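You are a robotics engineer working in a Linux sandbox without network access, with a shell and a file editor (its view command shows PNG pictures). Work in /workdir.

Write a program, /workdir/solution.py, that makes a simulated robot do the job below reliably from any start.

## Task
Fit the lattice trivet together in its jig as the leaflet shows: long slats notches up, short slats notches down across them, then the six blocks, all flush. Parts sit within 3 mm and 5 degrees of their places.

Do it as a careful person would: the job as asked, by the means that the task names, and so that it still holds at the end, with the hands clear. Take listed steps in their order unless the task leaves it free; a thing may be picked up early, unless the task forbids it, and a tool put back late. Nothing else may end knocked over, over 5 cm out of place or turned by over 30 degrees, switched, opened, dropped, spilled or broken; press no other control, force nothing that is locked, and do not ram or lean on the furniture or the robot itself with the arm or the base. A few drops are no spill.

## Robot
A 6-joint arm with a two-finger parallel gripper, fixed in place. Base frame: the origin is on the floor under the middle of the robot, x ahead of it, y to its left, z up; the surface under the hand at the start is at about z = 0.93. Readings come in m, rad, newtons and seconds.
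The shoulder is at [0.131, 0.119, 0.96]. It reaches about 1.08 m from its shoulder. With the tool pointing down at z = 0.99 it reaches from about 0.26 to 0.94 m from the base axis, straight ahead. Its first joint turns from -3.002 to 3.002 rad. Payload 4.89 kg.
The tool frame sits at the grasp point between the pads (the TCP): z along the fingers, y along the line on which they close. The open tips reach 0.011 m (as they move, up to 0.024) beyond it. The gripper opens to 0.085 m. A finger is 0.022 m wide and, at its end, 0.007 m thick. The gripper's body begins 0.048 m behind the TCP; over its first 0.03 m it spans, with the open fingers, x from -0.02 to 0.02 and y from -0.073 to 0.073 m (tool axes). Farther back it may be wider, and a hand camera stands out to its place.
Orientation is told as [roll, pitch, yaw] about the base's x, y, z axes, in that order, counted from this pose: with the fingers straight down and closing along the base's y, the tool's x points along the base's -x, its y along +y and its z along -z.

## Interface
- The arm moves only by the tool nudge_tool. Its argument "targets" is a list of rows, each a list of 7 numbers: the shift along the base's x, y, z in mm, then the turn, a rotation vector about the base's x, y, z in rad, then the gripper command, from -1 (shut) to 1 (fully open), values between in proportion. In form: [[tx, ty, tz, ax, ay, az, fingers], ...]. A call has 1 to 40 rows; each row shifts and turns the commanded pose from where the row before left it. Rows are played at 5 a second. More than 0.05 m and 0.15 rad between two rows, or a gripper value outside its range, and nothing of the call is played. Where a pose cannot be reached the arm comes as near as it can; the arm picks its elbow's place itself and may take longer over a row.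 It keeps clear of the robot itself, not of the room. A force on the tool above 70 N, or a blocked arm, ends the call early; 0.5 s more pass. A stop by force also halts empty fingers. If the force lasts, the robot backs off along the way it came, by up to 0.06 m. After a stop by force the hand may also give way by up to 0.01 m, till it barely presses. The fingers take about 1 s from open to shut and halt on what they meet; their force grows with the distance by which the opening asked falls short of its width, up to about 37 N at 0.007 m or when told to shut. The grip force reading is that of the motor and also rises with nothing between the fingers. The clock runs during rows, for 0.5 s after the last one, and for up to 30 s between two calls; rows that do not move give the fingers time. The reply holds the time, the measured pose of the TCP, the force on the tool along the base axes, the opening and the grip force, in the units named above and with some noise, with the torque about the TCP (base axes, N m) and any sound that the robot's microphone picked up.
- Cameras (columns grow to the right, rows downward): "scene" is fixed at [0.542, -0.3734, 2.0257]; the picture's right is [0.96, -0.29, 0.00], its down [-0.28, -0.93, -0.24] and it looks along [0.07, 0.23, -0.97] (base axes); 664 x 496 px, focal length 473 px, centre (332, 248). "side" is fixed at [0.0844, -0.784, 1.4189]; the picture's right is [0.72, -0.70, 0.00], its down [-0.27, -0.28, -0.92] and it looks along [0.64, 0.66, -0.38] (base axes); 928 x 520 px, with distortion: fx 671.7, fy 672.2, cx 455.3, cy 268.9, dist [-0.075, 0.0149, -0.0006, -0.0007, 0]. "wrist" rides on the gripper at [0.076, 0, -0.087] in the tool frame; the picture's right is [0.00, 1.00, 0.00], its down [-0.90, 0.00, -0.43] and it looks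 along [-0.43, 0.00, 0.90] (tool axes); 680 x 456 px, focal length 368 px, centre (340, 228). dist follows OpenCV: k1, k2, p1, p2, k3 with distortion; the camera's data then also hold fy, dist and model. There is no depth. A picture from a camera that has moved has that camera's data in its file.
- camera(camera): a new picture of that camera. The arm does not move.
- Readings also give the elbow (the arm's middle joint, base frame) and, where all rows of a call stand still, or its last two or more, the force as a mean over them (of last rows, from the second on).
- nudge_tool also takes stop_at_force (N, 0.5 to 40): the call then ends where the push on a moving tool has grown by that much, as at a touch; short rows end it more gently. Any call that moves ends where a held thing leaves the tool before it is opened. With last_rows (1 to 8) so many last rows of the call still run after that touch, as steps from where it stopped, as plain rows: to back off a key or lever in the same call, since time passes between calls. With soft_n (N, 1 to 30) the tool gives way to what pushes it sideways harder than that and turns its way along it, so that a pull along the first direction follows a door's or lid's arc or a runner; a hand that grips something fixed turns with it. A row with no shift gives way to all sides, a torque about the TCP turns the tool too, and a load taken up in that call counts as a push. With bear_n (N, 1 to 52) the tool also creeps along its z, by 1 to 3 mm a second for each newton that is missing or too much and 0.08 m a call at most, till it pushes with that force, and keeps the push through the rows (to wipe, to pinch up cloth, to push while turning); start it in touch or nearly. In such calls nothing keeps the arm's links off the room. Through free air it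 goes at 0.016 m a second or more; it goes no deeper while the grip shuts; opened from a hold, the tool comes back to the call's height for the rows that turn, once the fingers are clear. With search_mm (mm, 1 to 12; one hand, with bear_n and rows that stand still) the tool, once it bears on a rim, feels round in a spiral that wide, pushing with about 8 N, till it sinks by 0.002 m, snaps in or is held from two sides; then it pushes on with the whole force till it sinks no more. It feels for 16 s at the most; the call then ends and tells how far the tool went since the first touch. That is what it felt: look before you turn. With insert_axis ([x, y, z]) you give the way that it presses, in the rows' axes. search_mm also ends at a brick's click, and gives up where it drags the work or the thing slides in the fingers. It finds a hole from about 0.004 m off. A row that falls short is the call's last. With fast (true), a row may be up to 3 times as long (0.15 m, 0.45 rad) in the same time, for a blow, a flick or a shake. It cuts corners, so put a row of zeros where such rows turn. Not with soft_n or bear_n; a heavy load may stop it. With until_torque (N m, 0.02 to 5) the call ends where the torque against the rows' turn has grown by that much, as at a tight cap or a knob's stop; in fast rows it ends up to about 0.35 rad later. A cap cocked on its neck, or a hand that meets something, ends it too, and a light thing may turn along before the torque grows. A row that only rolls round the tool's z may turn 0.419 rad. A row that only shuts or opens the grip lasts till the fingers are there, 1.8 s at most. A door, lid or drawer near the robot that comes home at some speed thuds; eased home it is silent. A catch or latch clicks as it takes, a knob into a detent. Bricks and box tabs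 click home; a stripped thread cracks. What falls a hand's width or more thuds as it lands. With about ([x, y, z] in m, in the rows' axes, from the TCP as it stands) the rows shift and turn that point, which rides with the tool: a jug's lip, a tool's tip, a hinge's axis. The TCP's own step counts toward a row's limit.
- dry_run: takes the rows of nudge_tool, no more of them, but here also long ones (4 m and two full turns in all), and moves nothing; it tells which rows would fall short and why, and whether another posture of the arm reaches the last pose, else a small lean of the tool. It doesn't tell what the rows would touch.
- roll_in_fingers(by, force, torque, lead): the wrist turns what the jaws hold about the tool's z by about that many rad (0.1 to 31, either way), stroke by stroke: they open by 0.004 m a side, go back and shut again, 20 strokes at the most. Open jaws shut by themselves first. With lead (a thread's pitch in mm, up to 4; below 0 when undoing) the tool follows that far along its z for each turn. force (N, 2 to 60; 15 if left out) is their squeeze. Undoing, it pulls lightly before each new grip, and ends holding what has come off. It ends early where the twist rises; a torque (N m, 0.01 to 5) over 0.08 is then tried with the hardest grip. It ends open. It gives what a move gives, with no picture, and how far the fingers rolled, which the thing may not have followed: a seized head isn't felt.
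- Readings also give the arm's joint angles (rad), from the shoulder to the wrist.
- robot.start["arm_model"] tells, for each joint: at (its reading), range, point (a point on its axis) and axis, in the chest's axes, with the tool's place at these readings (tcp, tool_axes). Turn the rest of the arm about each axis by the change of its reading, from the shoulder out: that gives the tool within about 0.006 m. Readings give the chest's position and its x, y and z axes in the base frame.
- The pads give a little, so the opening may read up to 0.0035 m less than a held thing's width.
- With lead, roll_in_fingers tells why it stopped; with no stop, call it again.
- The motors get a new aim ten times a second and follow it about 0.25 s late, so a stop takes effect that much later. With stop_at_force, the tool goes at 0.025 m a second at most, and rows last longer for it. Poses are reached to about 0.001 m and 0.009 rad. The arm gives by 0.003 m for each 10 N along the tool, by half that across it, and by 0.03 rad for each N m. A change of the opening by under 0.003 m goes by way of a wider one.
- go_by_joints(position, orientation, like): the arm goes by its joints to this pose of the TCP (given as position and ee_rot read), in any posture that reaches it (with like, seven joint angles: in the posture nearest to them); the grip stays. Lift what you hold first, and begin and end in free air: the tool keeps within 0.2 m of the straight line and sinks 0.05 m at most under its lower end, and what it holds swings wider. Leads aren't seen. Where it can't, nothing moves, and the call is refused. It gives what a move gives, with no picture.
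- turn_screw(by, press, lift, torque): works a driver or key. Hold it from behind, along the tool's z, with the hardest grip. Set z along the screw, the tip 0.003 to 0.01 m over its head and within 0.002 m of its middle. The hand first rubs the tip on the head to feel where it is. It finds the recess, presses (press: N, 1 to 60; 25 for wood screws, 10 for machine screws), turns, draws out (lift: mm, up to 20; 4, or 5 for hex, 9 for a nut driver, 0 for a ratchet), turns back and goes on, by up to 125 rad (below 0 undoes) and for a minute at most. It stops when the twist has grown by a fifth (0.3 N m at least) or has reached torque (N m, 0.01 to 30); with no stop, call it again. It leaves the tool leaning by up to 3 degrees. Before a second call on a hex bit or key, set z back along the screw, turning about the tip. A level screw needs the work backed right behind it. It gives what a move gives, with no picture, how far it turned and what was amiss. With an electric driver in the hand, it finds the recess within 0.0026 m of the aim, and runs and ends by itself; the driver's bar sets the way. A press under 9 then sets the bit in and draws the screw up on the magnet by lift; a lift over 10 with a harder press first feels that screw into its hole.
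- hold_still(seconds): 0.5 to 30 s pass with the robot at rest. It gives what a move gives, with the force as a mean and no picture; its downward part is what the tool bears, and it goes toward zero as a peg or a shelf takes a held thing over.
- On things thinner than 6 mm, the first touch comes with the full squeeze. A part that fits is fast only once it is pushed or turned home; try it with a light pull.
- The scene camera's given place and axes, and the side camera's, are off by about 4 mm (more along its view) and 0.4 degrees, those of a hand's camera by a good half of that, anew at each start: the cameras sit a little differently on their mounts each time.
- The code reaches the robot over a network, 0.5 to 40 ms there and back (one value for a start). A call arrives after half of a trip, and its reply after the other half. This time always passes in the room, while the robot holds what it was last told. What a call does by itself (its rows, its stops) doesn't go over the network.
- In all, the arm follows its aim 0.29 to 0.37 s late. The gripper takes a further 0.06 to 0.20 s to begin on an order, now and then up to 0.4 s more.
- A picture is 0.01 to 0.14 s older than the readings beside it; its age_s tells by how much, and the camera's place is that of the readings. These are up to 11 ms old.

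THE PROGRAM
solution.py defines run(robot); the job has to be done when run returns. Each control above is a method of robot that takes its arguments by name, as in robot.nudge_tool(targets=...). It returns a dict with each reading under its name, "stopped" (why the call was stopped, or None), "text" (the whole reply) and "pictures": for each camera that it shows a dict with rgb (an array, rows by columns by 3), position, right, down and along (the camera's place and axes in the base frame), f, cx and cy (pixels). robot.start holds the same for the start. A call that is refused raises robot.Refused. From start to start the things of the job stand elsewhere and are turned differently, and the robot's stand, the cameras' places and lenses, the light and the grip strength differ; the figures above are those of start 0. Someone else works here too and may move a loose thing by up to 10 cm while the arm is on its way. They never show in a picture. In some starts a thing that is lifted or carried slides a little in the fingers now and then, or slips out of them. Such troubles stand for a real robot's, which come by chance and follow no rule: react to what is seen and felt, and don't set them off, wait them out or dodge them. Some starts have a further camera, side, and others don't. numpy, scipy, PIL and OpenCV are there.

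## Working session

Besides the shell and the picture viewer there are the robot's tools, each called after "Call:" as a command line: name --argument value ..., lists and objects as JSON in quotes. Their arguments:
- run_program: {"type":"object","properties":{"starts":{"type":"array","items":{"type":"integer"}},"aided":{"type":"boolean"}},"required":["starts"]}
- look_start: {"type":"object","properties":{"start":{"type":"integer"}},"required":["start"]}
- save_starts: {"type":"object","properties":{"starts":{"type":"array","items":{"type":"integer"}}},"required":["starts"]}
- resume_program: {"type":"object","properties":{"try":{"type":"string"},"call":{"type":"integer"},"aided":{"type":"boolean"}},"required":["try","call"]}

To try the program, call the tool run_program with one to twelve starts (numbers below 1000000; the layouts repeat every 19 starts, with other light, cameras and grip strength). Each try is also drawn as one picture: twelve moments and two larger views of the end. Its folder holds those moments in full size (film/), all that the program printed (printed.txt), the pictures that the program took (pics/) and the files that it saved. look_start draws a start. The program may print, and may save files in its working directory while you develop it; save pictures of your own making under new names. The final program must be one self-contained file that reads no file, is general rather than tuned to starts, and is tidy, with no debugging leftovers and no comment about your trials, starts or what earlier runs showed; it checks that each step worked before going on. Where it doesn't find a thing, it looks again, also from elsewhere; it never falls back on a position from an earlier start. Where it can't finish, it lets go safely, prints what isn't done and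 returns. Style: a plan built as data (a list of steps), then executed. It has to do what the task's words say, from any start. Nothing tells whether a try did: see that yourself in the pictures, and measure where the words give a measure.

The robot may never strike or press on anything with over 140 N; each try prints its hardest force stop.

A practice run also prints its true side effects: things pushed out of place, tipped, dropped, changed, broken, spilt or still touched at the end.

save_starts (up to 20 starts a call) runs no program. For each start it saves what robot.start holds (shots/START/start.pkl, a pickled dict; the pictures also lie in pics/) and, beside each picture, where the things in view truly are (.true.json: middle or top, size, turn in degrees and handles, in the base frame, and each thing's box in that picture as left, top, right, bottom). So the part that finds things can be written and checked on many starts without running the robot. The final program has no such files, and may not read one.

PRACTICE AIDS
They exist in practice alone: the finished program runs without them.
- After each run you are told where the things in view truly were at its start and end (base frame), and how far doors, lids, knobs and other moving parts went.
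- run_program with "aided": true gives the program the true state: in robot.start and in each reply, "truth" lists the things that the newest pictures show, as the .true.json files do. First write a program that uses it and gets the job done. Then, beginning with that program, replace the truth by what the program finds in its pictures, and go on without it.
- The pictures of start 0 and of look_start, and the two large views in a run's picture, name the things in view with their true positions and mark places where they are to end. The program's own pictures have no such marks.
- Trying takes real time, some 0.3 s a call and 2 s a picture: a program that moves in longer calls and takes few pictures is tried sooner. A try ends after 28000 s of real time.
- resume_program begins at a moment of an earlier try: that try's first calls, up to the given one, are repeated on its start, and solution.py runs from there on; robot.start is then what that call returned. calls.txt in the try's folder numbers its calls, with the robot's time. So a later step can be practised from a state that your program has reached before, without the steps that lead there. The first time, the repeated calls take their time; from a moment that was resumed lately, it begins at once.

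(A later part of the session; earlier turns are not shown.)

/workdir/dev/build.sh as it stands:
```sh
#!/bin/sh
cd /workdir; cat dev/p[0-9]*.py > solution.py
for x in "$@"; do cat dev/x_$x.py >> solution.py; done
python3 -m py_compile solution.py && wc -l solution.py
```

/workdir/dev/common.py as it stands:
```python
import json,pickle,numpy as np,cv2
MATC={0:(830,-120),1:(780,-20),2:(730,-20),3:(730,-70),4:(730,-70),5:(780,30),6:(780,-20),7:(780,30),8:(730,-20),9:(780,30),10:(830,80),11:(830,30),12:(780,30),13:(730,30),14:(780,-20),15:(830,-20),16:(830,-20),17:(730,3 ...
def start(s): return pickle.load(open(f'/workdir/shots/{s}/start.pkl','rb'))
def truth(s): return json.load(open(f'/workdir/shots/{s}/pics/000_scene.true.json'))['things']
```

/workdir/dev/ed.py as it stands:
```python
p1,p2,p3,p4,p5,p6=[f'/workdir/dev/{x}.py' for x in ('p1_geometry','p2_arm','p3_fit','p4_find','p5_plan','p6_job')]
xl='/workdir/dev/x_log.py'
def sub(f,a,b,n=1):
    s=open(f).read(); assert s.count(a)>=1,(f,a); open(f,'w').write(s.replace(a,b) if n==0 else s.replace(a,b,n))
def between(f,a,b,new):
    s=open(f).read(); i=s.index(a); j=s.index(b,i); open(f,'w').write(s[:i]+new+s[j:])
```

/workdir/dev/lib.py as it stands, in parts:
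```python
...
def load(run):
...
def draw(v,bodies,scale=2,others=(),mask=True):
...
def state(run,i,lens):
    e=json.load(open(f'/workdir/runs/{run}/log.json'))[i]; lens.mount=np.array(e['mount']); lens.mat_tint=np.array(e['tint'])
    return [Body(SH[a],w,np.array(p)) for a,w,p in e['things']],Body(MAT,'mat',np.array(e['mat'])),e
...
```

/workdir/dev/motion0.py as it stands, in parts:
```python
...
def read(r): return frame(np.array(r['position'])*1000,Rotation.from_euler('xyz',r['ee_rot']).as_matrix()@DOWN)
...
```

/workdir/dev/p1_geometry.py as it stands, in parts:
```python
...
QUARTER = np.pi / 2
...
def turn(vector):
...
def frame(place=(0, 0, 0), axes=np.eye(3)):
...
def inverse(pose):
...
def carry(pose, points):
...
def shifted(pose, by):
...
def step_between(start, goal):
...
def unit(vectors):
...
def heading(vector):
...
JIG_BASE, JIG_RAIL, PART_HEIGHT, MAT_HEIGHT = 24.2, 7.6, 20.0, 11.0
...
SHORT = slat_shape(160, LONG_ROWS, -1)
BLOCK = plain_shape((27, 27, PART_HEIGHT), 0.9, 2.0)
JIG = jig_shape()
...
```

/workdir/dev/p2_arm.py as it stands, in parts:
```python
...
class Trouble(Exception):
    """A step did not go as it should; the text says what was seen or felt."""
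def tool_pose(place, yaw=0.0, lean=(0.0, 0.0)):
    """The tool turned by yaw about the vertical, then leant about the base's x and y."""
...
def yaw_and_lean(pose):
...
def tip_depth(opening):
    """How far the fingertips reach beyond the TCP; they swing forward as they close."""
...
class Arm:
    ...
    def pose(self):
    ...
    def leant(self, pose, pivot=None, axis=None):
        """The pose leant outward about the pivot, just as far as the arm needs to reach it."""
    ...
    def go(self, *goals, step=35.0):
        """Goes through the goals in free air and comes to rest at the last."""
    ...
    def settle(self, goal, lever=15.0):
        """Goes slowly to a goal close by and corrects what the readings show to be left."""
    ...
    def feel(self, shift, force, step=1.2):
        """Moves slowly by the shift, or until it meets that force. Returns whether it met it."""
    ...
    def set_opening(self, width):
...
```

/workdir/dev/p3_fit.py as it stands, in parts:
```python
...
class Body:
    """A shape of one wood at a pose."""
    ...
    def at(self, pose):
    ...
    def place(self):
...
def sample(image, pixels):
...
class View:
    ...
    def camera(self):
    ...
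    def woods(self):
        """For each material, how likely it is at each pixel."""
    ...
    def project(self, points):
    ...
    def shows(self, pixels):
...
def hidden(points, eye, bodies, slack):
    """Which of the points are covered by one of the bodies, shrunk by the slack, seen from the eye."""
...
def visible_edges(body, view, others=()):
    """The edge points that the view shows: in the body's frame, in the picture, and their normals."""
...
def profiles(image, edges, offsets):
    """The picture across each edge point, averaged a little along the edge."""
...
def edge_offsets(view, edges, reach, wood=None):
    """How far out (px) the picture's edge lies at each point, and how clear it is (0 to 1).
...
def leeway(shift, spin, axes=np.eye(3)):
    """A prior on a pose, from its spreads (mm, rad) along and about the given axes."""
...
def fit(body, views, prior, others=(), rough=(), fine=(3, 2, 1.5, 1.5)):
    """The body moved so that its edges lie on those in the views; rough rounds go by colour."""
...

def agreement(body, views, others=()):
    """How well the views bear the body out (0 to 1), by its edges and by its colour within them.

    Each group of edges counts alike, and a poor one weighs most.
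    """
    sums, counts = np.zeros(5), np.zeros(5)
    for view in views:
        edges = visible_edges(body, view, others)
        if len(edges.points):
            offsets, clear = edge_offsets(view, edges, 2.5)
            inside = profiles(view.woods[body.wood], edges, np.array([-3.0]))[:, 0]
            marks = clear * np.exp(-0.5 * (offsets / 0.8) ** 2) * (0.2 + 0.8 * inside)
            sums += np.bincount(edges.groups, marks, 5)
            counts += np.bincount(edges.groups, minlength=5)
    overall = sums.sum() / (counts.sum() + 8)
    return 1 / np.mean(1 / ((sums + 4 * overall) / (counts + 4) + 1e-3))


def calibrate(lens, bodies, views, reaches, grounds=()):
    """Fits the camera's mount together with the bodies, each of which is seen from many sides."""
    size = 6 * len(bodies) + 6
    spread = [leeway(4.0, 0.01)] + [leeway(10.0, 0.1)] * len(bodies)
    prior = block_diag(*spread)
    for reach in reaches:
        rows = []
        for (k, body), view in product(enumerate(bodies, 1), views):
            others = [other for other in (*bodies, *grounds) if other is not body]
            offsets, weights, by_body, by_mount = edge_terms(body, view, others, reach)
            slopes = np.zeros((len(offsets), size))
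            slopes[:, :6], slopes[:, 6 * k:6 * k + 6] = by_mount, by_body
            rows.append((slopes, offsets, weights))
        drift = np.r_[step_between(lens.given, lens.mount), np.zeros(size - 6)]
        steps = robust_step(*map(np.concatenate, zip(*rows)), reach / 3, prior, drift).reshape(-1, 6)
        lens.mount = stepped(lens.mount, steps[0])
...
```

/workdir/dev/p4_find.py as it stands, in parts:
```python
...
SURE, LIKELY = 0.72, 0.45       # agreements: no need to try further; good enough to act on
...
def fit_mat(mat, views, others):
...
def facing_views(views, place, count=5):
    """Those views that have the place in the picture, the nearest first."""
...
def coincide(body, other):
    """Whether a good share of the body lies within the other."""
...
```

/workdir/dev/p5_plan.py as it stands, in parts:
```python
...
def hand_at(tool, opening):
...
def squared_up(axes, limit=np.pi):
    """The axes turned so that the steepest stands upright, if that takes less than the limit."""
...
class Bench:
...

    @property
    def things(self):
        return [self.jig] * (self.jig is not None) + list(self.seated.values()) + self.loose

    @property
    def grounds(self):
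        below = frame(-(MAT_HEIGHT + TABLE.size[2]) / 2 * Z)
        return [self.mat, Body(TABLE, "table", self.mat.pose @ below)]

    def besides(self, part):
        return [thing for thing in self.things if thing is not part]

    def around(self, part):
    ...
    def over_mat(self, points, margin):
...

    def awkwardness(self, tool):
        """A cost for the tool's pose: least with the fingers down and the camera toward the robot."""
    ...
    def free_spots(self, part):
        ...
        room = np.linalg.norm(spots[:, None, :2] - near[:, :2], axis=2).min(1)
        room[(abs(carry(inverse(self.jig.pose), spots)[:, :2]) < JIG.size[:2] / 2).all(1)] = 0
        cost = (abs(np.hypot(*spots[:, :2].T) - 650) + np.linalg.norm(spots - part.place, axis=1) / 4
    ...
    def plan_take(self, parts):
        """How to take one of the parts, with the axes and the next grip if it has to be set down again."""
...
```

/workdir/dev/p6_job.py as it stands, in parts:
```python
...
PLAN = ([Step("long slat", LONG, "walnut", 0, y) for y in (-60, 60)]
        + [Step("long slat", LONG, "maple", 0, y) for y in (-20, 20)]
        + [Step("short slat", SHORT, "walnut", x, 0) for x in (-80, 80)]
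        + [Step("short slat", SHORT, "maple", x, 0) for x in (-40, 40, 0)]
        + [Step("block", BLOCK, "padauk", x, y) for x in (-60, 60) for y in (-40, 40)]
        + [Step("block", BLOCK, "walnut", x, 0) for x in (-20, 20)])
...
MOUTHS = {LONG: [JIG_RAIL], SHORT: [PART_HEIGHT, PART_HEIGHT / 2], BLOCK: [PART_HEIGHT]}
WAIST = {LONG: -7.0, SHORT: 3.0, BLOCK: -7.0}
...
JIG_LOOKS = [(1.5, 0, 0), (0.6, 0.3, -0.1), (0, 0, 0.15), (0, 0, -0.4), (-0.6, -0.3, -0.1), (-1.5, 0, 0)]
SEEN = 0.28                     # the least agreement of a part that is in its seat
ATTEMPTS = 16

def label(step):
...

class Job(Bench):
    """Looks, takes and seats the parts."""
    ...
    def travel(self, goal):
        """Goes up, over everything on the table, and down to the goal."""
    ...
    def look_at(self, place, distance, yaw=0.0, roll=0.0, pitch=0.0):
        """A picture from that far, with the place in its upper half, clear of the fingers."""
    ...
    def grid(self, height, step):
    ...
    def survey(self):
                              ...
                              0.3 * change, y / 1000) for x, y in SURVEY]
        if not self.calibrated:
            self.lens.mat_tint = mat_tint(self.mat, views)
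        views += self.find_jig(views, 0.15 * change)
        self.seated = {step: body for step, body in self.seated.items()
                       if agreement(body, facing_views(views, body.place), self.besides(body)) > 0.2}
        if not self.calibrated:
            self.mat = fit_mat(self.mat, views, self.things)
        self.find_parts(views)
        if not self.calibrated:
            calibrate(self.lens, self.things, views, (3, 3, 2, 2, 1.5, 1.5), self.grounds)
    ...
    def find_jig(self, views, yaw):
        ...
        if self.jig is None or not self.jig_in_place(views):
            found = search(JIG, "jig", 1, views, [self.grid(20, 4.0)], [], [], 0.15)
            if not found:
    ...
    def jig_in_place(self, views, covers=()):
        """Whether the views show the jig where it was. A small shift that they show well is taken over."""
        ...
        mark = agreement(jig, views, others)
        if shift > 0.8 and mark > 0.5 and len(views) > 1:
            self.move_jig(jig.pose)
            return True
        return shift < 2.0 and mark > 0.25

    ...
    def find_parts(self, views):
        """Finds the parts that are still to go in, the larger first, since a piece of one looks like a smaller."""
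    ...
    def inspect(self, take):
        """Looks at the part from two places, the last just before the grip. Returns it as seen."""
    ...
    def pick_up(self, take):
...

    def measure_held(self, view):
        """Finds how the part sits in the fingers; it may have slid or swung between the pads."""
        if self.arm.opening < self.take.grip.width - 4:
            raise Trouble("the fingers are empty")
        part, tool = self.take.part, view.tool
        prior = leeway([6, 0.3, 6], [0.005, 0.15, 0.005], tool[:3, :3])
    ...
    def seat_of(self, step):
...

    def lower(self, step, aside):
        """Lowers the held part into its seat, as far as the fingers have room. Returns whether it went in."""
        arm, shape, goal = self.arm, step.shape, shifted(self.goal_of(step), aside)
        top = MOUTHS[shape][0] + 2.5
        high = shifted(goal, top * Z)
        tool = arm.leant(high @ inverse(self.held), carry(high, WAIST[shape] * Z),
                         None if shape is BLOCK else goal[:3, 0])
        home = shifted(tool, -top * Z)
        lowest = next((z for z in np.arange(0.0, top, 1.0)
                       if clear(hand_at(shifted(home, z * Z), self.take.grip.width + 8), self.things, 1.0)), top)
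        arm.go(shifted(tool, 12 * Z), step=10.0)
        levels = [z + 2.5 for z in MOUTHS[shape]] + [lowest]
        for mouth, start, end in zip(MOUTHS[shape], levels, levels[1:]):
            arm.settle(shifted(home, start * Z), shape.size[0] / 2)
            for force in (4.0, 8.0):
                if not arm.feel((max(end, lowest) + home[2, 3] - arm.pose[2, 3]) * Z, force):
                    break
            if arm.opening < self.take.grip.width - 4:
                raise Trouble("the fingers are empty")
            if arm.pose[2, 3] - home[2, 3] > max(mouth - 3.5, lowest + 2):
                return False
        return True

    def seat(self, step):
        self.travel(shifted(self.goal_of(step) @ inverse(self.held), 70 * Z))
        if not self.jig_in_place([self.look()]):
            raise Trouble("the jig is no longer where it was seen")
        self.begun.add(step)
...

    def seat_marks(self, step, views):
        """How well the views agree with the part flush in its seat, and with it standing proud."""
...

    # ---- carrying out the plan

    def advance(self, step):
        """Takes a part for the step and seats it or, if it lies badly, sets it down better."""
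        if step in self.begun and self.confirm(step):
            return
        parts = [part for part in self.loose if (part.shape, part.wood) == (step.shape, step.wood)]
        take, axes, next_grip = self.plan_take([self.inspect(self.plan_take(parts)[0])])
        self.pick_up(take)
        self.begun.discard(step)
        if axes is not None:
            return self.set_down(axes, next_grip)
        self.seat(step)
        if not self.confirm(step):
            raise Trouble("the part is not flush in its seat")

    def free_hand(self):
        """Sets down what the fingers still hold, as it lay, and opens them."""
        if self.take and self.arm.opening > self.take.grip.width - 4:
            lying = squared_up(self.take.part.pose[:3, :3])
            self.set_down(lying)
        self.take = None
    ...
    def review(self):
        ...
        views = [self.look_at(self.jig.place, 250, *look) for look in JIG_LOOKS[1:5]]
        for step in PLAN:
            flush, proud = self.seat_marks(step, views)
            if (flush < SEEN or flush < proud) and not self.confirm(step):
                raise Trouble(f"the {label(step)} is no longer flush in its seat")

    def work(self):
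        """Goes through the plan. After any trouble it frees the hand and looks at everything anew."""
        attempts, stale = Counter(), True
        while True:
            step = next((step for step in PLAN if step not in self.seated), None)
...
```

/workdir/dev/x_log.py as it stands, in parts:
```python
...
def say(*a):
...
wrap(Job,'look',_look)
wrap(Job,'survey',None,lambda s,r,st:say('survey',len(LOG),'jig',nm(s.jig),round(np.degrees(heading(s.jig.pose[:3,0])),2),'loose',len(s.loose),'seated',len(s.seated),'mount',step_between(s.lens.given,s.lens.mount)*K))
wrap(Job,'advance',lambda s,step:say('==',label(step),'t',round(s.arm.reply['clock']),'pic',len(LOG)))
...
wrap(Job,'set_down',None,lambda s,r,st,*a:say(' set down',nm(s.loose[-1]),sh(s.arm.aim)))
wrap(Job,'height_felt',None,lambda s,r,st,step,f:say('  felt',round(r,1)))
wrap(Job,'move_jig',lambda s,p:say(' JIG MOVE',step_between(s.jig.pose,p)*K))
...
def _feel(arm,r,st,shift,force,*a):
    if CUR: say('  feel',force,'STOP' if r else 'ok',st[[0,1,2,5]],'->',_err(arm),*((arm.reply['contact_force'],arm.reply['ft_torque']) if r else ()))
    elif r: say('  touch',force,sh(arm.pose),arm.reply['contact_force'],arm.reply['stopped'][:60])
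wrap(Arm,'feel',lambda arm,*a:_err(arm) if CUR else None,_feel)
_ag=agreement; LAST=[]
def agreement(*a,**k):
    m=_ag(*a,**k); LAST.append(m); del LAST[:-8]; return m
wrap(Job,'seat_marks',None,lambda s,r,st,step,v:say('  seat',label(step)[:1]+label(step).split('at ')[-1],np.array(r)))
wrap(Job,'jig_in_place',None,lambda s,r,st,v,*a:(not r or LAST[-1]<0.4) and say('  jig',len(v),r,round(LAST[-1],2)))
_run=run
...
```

```bash
cd /workdir && cat > /tmp/t.py <<'EOF'
exec(open('/workdir/dev/lib.py').read())
run='012_start7'; lens,V=load(run); rows=[]
COL=dict(mat=(90,90,40),table=(200,200,200),maple=(0,255,255),walnut=(120,0,120),padauk=(0,0,255),jig=(0,140,255))
for i in (37,38):
    B,mat,e=state(run,i,lens); v=V[i]
    cls=sum(v.woods[k][...,None]*np.array(c) for k,c in COL.items()).astype(np.uint8)
    rows.append(np.hstack([cv2.resize(draw(v,[B[0]],2,others=B[1:]),None,fx=.5,fy=.5,interpolation=cv2.INTER_AREA),cls]))
cv2.imwrite('view/a.png',np.vstack(rows)); print(lens.mat_tint)
EOF
python3 /tmp/t.py
```

```text
[-0.08 -0.01]
```

View /workdir/view/a.png

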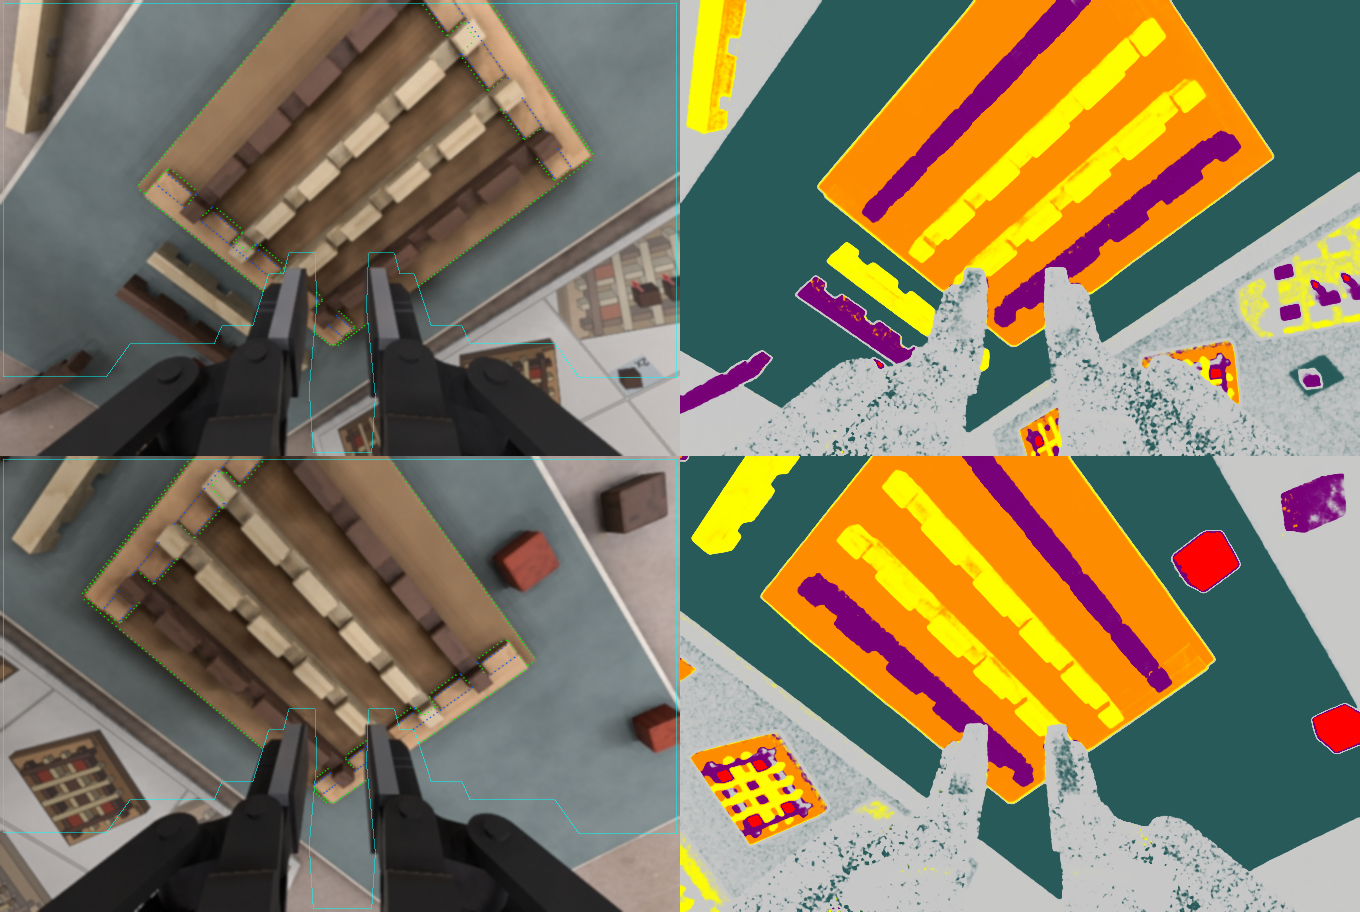

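```bash
cd /workdir && cat > /tmp/t.py <<'EOF'
exec(open('/workdir/dev/lib.py').read())
rng=np.random.default_rng(0)
def parts(body, views, others=(),sig=0.8):
    sums, counts = np.zeros(5), np.zeros(5); C=[];O=[];I=[]
    for view in views:
        edges = visible_edges(body, view, others)
        if len(edges.points):
            offsets, clear = edge_offsets(view, edges, 2.5)
            inside = profiles(view.woods[body.wood], edges, np.array([-3.0]))[:, 0]
            marks = clear * np.exp(-0.5 * (offsets / sig) ** 2) * (0.2 + 0.8 * inside)
            sums += np.bincount(edges.groups, marks, 5); counts += np.bincount(edges.groups, minlength=5); C+=list(clear);O+=list(np.exp(-0.5 * (offsets / sig) ** 2));I+=list(inside)
    return sums.sum()/(counts.sum()+8),sums/(counts+1e-9),counts,np.array([np.mean(C),np.mean(O),np.mean(I)])
for run in sys.argv[1:]:
    lens,V=load(run); log=json.load(open(f'/workdir/runs/{run}/log.json')); T=[];F=[];ST=[];SF=[];done=set()
    for i,e in enumerate(log[:-1]):
        if not('confirm' in e['tag'] and 'confirm' in log[i+1]['tag'] and 'confirm' not in log[i-1]['tag']): continue
        B,mat,_=state(run,i,lens); jig=B[0]; S=[b for b in B[1:] if abs(b.place[2]-975)<2 and np.linalg.norm(b.place-jig.place)<100]; n=len(S)
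        if n in done or n>14: continue
        done.add(n); vs=V[i:i+2]
        seat=lambda k:Body(PLAN[k].shape,PLAN[k].wood,jig.pose@frame([PLAN[k].x,PLAN[k].y,10],turn(QUARTER*(PLAN[k].shape is SHORT)*Z)))
        S2=S+[seat(n)]
        j=fit(jig,vs,leeway([4,4,.2],[.001,.001,.03]),S2,fine=(6,4,3,2,1.5)); r=parts(j,vs,S2); T.append((r[0],agreement(j,vs,S2)))
        if T[-1][1]<0.27: print(' low jig',n,*r,step_between(jig.pose,j.pose))
        for k in range(2):
            d=rng.normal(size=2); mv=frame([*(unit(d)*rng.uniform(6,45)),0]); S3=[s.at(mv@s.pose) for s in S2]
            j=fit(jig.at(mv@jig.pose),vs,leeway([4,4,.2],[.001,.001,.03]),S3,fine=(6,4,3,2,1.5))
            if np.linalg.norm(j.corners-jig.corners,axis=1).max()>2: F.append((parts(j,vs,S3)[0],agreement(j,vs,S3)))
        b=fit(seat(n),vs,leeway([.25,.25,.6],0.004),[jig]+S); r=parts(b,vs,[jig]+S); ST.append((r[0],agreement(b,vs,[jig]+S)))
        if ST[-1][1]<0.33: print(' low seat',n,*r)
        if n<14: b=fit(seat(n+1),vs,leeway([.25,.25,.6],0.004),[jig]+S2); SF.append((parts(b,vs,[jig]+S2)[0],agreement(b,vs,[jig]+S2)))
        for v in vs: v.__dict__.pop('woods',None)
    print(run,'jig true min',np.min(T,0),'false max',np.max(F,0),'| seat true min',np.min(ST,0),'empty max',np.max(SF,0))
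EOF
(python3 /tmp/t.py 012_start7 012_start22 012_start6 > /tmp/a.txt 2>&1 & python3 /tmp/t.py 012_start9 012_start15 012_start16 012_start24 > /tmp/b.txt 2>&1; wait); cat /tmp/a.txt /tmp/b.txt
```

```text
 low jig 3 0.6767130889462856 [0.87 0.69 0.42 0.05 0.03] [303. 525.  44.  40.  42.] [0.98 0.72 0.95] [-0.08  0.06 -0.11  0.   -0.    0.  ]
012_start7 jig true min [0.65 0.2 ] false max [0.43 0.24] | seat true min [0.55 0.35] empty max [0.15 0.15]
012_start22 jig true min [0.61 0.37] false max [0.44 0.32] | seat true min [0.49 0.42] empty max [0.13 0.14]
 low seat 12 0.35136318221557694 [0.14 0.   0.   0.29 0.78] [25.  0.  0. 21. 22.] [1.   0.4  0.99]
012_start6 jig true min [0.7  0.48] false max [0.46 0.31] | seat true min [0.35 0.31] empty max [0.14 0.15]
012_start9 jig true min [0.69 0.58] false max [0.49 0.42] | seat true min [0.45 0.43] empty max [0.15 0.16]
012_start15 jig true min [0.7  0.42] false max [0.48 0.32] | seat true min [0.5  0.46] empty max [0.15 0.16]
 low jig 3 0.6330102723676587 [0.84 0.61 0.47 0.04 0.35] [304. 532.  44.  42.  39.] [0.96 0.71 0.92] [-0.14  0.22  0.07  0.    0.    0.  ]
012_start16 jig true min [0.62 0.27] false max [0.44 0.3 ] | seat true min [0.38 0.37] empty max [0.15 0.15]
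 low seat 13 0.32611729727970373 [0.18 0.   0.   0.38 0.49] [24.  0.  0. 10. 34.] [1.   0.49 0.74]
012_start24 jig true min [0.63 0.33] false max [0.42 0.31] | seat true min [0.33 0.31] empty max [0.15 0.16]
```

```bash
cd /workdir && python3 - <<'EOF'
exec(open('/workdir/dev/ed.py').read())
between(p3,'def agreement(','def calibrate(','''def agreement(body, views, others=()):
    """How well the views bear the body out (0 to 1), by its edges and by its colour within them.

    For a part each group of edges counts alike, and a poor one weighs most.
    """
    sums, counts = np.zeros(5), np.zeros(5)
    for view in views:
        edges = visible_edges(body, view, others)
        if len(edges.points):
            offsets, clearness = edge_offsets(view, edges, 2.5)
            inside = profiles(view.woods[body.wood], edges, np.array([-3.0]))[:, 0]
            marks = clearness * np.exp(-0.5 * (offsets / 0.8) ** 2) * (0.2 + 0.8 * inside)
            sums += np.bincount(edges.groups, marks, 5)
            counts += np.bincount(edges.groups, minlength=5)
    overall = sums.sum() / (counts.sum() + 8)
    if body.shape is JIG:
        return overall
    return 1 / np.mean(1 / ((sums + 4 * overall) / (counts + 4) + 1e-3))


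def top_colour(body, views, others):
    """The share of a part's top, as far as the views show it, that has the colour of its wood."""
    shape, shares = body.shape, [[1.0]]
    inward = shape.points - 3.5 * (shape.first + shape.second) * [1, 1, 0]
    points = carry(body.pose, inward[np.isclose(inward[:, 2], PART_HEIGHT / 2)])
    for view in views:
        pixels = view.project(points)
        shown = view.shows(pixels) & ~hidden(points, view.camera[:3, 3], others, 0.8)
        shares.append(sample(view.woods[body.wood], pixels[None])[0, shown])
    return np.concatenate(shares).mean()


''')
EOF
cat > /tmp/t.py <<'EOF'
exec(open('/workdir/dev/lib.py').read())
for run in sys.argv[1:]:
    lens,V=load(run); log=json.load(open(f'/workdir/runs/{run}/log.json')); ST=[];SF=[];done=set()
    for i,e in enumerate(log[:-1]):
        if not('confirm' in e['tag'] and 'confirm' in log[i+1]['tag'] and 'confirm' not in log[i-1]['tag']): continue
        B,mat,_=state(run,i,lens); jig=B[0]; S=[b for b in B[1:] if abs(b.place[2]-975)<2 and np.linalg.norm(b.place-jig.place)<100]; n=len(S)
        if n in done or n>14: continue
        done.add(n); vs=V[i:i+2]
        seat=lambda k:Body(PLAN[k].shape,PLAN[k].wood,jig.pose@frame([PLAN[k].x,PLAN[k].y,10],turn(QUARTER*(PLAN[k].shape is SHORT)*Z)))
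        ST.append(top_colour(seat(n),vs,[jig]+S))
        if n<14: SF.append(top_colour(seat(n+1),vs,[jig]+S+[seat(n)]))
        for v in vs: v.__dict__.pop('woods',None)
    print(run,'true',np.array(ST),'empty max',np.round(max(SF),2),np.argmax(SF)+1)
EOF
(python3 /tmp/t.py 012_start7 012_start22 012_start6 011_start1 011_start10 010_start2 010_start18 009_start0 > /tmp/a.txt 2>&1 & python3 /tmp/t.py 012_start9 012_start15 012_start16 012_start24 011_start11 011_start13 010_start14 011_start5 > /tmp/b.txt 2>&1; wait); cat /tmp/a.txt /tmp/b.txt
```

```text
012_start7 true [1.   1.   0.99 0.99 1.   1.   0.99 0.99 0.98 1.   1.   1.   1.   1.   1.  ] empty max 0.16 5
012_start22 true [0.99 0.99 0.99 0.99 1.   1.   0.98 1.   0.99 1.   1.   1.   1.   1.   1.  ] empty max 0.29 5
012_start6 true [1.   1.   0.99 0.99 1.   0.99 0.99 0.95 0.99 1.   1.   1.   1.   1.   1.  ] empty max 0.15 7
011_start1 true [0.99 0.99 0.99 0.99 1.   1.   0.99 0.99 0.99 1.   1.   1.   1.   1.   1.  ] empty max 0.15 5
011_start10 true [1.   1.   0.99 0.99 0.99 0.99 0.99 0.98 0.99 1.   1.   1.   1.   1.   1.  ] empty max 0.16 5
010_start2 true [1.   1.   0.99 0.99 1.   1.   0.97 0.99 0.99 1.   1.   1.   1.   1.   1.  ] empty max 0.13 5
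010_start18 true [1.   1.   0.99 0.99 0.98 0.99 0.99 0.99 0.99 1.   1.   1.   1.   1.   1.  ] empty max 0.17 7
009_start0 true [1.   1.   0.99 0.99 1.   1.   1.   0.99 0.99 1.   1.   1.   1.   1.  ] empty max 0.18 5
012_start9 true [1.   1.   0.99 0.99 1.   0.98 0.99 0.99 0.98 1.   1.   1.   1.   1.   1.  ] empty max 0.16 7
012_start15 true [1.   1.   0.99 0.99 0.98 0.99 0.99 0.97 0.99 1.   1.   1.   1.   1.   1.  ] empty max 0.16 4
012_start16 true [1.   1.   0.99 0.99 0.99 1.   0.99 0.99 0.97 1.   1.   1.   1.   1.   1.  ] empty max 0.18 4
012_start24 true [0.99 0.99 0.99 0.99 1.   1.   0.97 0.99 0.98 1.   1.   1.   1.   1.   1.  ] empty max 0.14 8
011_start11 true [1.   1.   0.99 0.99 1.   1.   0.99 0.99 0.95 1.   1.   1.   1.   1.   1.  ] empty max 0.16 7
011_start13 true [0.98 0.98 0.97 0.98 1.   1.   1.   0.99 0.99 1.   1.   1.   1.   1.   1.  ] empty max 0.16 7
010_start14 true [1.   1.   0.99 0.99 1.   1.   0.99 0.99 0.98 1.   1.   1.   1.   1.   1.  ] empty max 0.17 4
011_start5 true [1.   1.   0.99 0.99 1.   1.   0.99 0.99 0.99] empty max 0.14 8
```

```bash
cd /workdir && python3 - <<'EOF'
exec(open('/workdir/dev/ed.py').read())
sub(p6,'''        self.seated = {step: body for step, body in self.seated.items()
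                       if agreement(body, facing_views(views, body.place), self.besides(body)) > 0.2}
        if not self.calibrated:
            self.mat = fit_mat(self.mat, views, self.things)
        self.find_parts(views)
''','''        if not self.calibrated:
            self.mat = fit_mat(self.mat, views, [self.jig])
        self.find_parts(views)
        present = {step: body for step, body in self.seated.items()
                   if top_colour(body, facing_views(views, body.place), self.besides(body)) > PRESENT}
        if len(present) < len(self.seated):
            self.seated = present
            self.find_parts(views)
''')
sub(p6,"if shift > 0.8 and mark > 0.5 and len(views) > 1:","if shift > 0.8 and mark > 0.56 and len(views) > 1:")
sub(p6,"return shift < 2.0 and mark > 0.25","return shift < 2.0 and mark > 0.4")
sub(p6,"[self.grid(20, 4.0)], [], [], 0.15)","[self.grid(20, 4.0)], [], [], 0.25)")
between(p6,"SEEN = 0.28","ATTEMPTS","PRESENT = 0.6                   # the share of a seat that shows its part's colour when the part is there\n")
between(p6,'    def lower(','    def seat(','''    def lower(self, step, aside):
        """Lowers the held part into its seat, as far as the fingers have room. Returns whether it went in."""
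        arm, shape, up = self.arm, step.shape, self.jig.pose[:3, 2]
        top = MOUTHS[shape][0] + 2.5
        high = shifted(self.goal_of(step), aside + top * up)
        tool = arm.leant(high @ inverse(self.held), carry(high, WAIST[shape] * Z),
                         None if shape is BLOCK else high[:3, 0])
        home = shifted(tool, -top * up)

        def height():
            return (arm.pose - home)[:3, 3] @ up

        lowest = next((z for z in np.arange(0.0, top, 1.0) if clear(
            hand_at(shifted(home, z * up), self.take.grip.width + 8), self.things, 1.0)), top)
        arm.go(shifted(tool, 12 * up), step=10.0)
        levels = [z + 2.5 for z in MOUTHS[shape]] + [lowest]
        for mouth, start, end in zip(MOUTHS[shape], levels, levels[1:]):
            arm.settle(shifted(home, start * up), shape.size[0] / 2)
            for force in (4.0, 8.0):
                if not arm.feel((max(end, lowest) - height()) * up, force):
                    break
            self.check_grip()
            if height() > max(mouth - 3.5, lowest + 2):
                return False
        return True

''')
sub(p6,'''    def measure_held(self, view):
        """Finds how the part sits in the fingers; it may have slid or swung between the pads."""
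        if self.arm.opening < self.take.grip.width - 4:
            raise Trouble("the fingers are empty")
''','''    @property
    def holding(self):
        return self.take is not None and self.arm.opening > self.take.grip.width - 4

    def check_grip(self):
        if not self.holding:
            raise Trouble("the fingers are empty")

    def measure_held(self, view):
        """Finds how the part sits in the fingers; it may have slid or swung between the pads."""
        self.check_grip()
''')
sub(p6,"if self.take and self.arm.opening > self.take.grip.width - 4:\n            lying = squared_up(self.take.part.pose[:3, :3])\n            self.set_down(lying)","if self.holding:\n            self.set_down(squared_up(self.take.part.pose[:3, :3]))")
between(p6,'    def seat_marks(','    # ---- carrying out the plan','''    def press(self, step, force):
        """Presses the part home with the shut fingers. Returns how far above flush they came to rest.

        Where the jig juts out over the mat it would tip, so there they only touch the part.
        """
        seat, reach, heights = self.seat_of(step), max(0.0, step.shape.size[0] / 2 - 40), []
        yaw = (heading(seat[:3, 0]) + QUARTER) % np.pi - QUARTER
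        self.arm.set_opening(0)
        for x in sorted({-reach, reach}):
            spot = carry(seat, np.array([x, 0, PART_HEIGHT / 2]))
            tool = self.arm.leant(tool_pose(spot + tip_depth(0) * Z, yaw), spot)
            self.travel(shifted(tool, 20 * Z))
            self.arm.settle(shifted(tool, 14 * Z), 0.0)
            firm = self.over_mat(np.array([spot, self.jig.place]), 6.0)
            depth, *touch = (4.0, force, 2.0) if firm else (0.0, 1.2, 0.8)
            self.arm.feel((tool[2, 3] - depth - self.arm.pose[2, 3]) * Z, *touch)
            heights.append(self.arm.pose[2, 3] - tool[2, 3])
            self.arm.go(shifted(self.arm.aim, 20 * Z), step=8.0)
        return max(heights)

    def confirm(self, step):
        """Whether the part is seen in its seat and, pressed home, is felt to be flush."""
        self.seated.pop(step, None)
        body = Body(step.shape, step.wood, self.seat_of(step))
        ahead = heading(body.place) + 0.15 * (self.surveys % 3 - 1)
        side = np.copysign(0.7, yaw_and_lean(self.arm.aim)[0] - ahead)
        views = [self.look_at(body.place, 235, ahead + yaw) for yaw in (side, -side)]
        if not self.jig_in_place(views, [body]):
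            raise Trouble("the jig is no longer where it was seen")
        body = body.at(self.seat_of(step))
        if (top_colour(body, views, [self.jig, *self.seated.values()]) < PRESENT
                or all(self.press(step, force) > 2.2 for force in (8.0, 20.0))):
            return False
        self.seated[step] = body
        self.loose = [part for part in self.loose if not coincide(part, body)]
        return True

''')
between(p6,'    def advance(','    def free_hand(','''    def advance(self, step):
        """Takes a part for the step and seats it or, if it lies badly, sets it down better.

        What lies loose on the jig is in the way and is taken first.
        """
        if step in self.begun and self.confirm(step):
            return
        parts = [part for part in self.loose if self.on_jig(part.place)]
        parts = parts or [part for part in self.loose if suits(part, step)]
        take, axes, next_grip = self.plan_take([self.inspect(self.plan_take(parts)[0])])
        self.pick_up(take)
        self.begun.discard(step)
        if axes is not None or not suits(take.part, step):
            return self.set_down(np.eye(3) if axes is None else axes, next_grip)
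        self.seat(step)
        if not self.confirm(step):
            raise Trouble("the part is not flush in its seat")

''')
sub(p6,'''class Job(Bench):''','''def suits(part, step):
    return part.shape is step.shape and part.wood == step.wood


class Job(Bench):''')
sub(p5,'''    def awkwardness(''','''    def on_jig(self, points):
        return (abs(carry(inverse(self.jig.pose), points)[..., :2]) < JIG.size[:2] / 2).all(-1)

    def awkwardness(''')
sub(p5,"room[(abs(carry(inverse(self.jig.pose), spots)[:, :2]) < JIG.size[:2] / 2).all(1)] = 0","room[self.on_jig(spots)] = 0")
between(p6,'        for step in PLAN:\n            flush','    def work(','''        for step in PLAN:
            body = self.seated[step]
            others = self.besides(body)
            seen = fit(body, views, leeway([0.25, 0.25, 3], 0.02), others, fine=(5, 4, 3, 2, 1.5))
            sure = agreement(seen, views, others) > LIKELY and abs(seen.corners - body.corners).max() < 2
            if not sure and not self.confirm(step):
                raise Trouble(f"the {label(step)} is no longer flush in its seat")

''')
sub(xl,"wrap(Job,'height_felt'","wrap(Job,'press'")
between(xl,"wrap(Job,'seat_marks'","wrap(Job,'jig_in_place'","""_tc=top_colour
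def top_colour(b,*a):
    r=_tc(b,*a)
    if r<0.9: say('  colour',nm(b),round(r,2))
    return r
""")
sub(xl,"LAST[-1]<0.4","LAST[-1]<0.56")
sub(xl,"elif r: say('  touch'","elif r and force!=8.0: say('  touch'")
sub(xl,"'mount',step_between(s.lens.given,s.lens.mount)*K))","'mount',step_between(s.lens.given,s.lens.mount)*K,'on jig',[nm(p) for p in s.loose if s.on_jig(p.place)]))")
EOF
cat > dev/x_drop.py <<'EOF'

# ---- dev only: let parts fall on their way, to practise the recovery
DROP=dict(n=0,rng=None,done=set())
_seat=Job.seat
def _dseat(self,step):
    if DROP['rng'] is None: DROP['rng']=np.random.default_rng(int(abs(self.lens.focal*1000))%100000)
    rng=DROP['rng']
    if step not in DROP['done'] and rng.random()<0.4:
        DROP['done'].add(step)
        goal=shifted(self.goal_of(step)@inverse(self.held),70*Z); a=self.arm.aim
        way=a[:3,3]-goal[:3,3]; way[2]=0; f=min(1,rng.uniform(0,150)/np.linalg.norm(way))
        ya,yb=yaw_and_lean(a)[0],yaw_and_lean(goal)[0]
        self.travel(self.arm.leant(tool_pose(goal[:3,3]+f*way-rng.uniform(0,20)*Z,yb+f*(ya-yb))))
        say(' DROP over',carry(inverse(self.jig.pose),(self.arm.pose@self.held)[:3,3]).round())
        self.arm.set_opening(self.take.grip.width+8); self.arm.set_opening(0)
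        raise Trouble('dropped on purpose')
    return _seat(self,step)
Job.seat=_dseat
EOF
dev/build.sh log drop
```

```text
1399 solution.py
```

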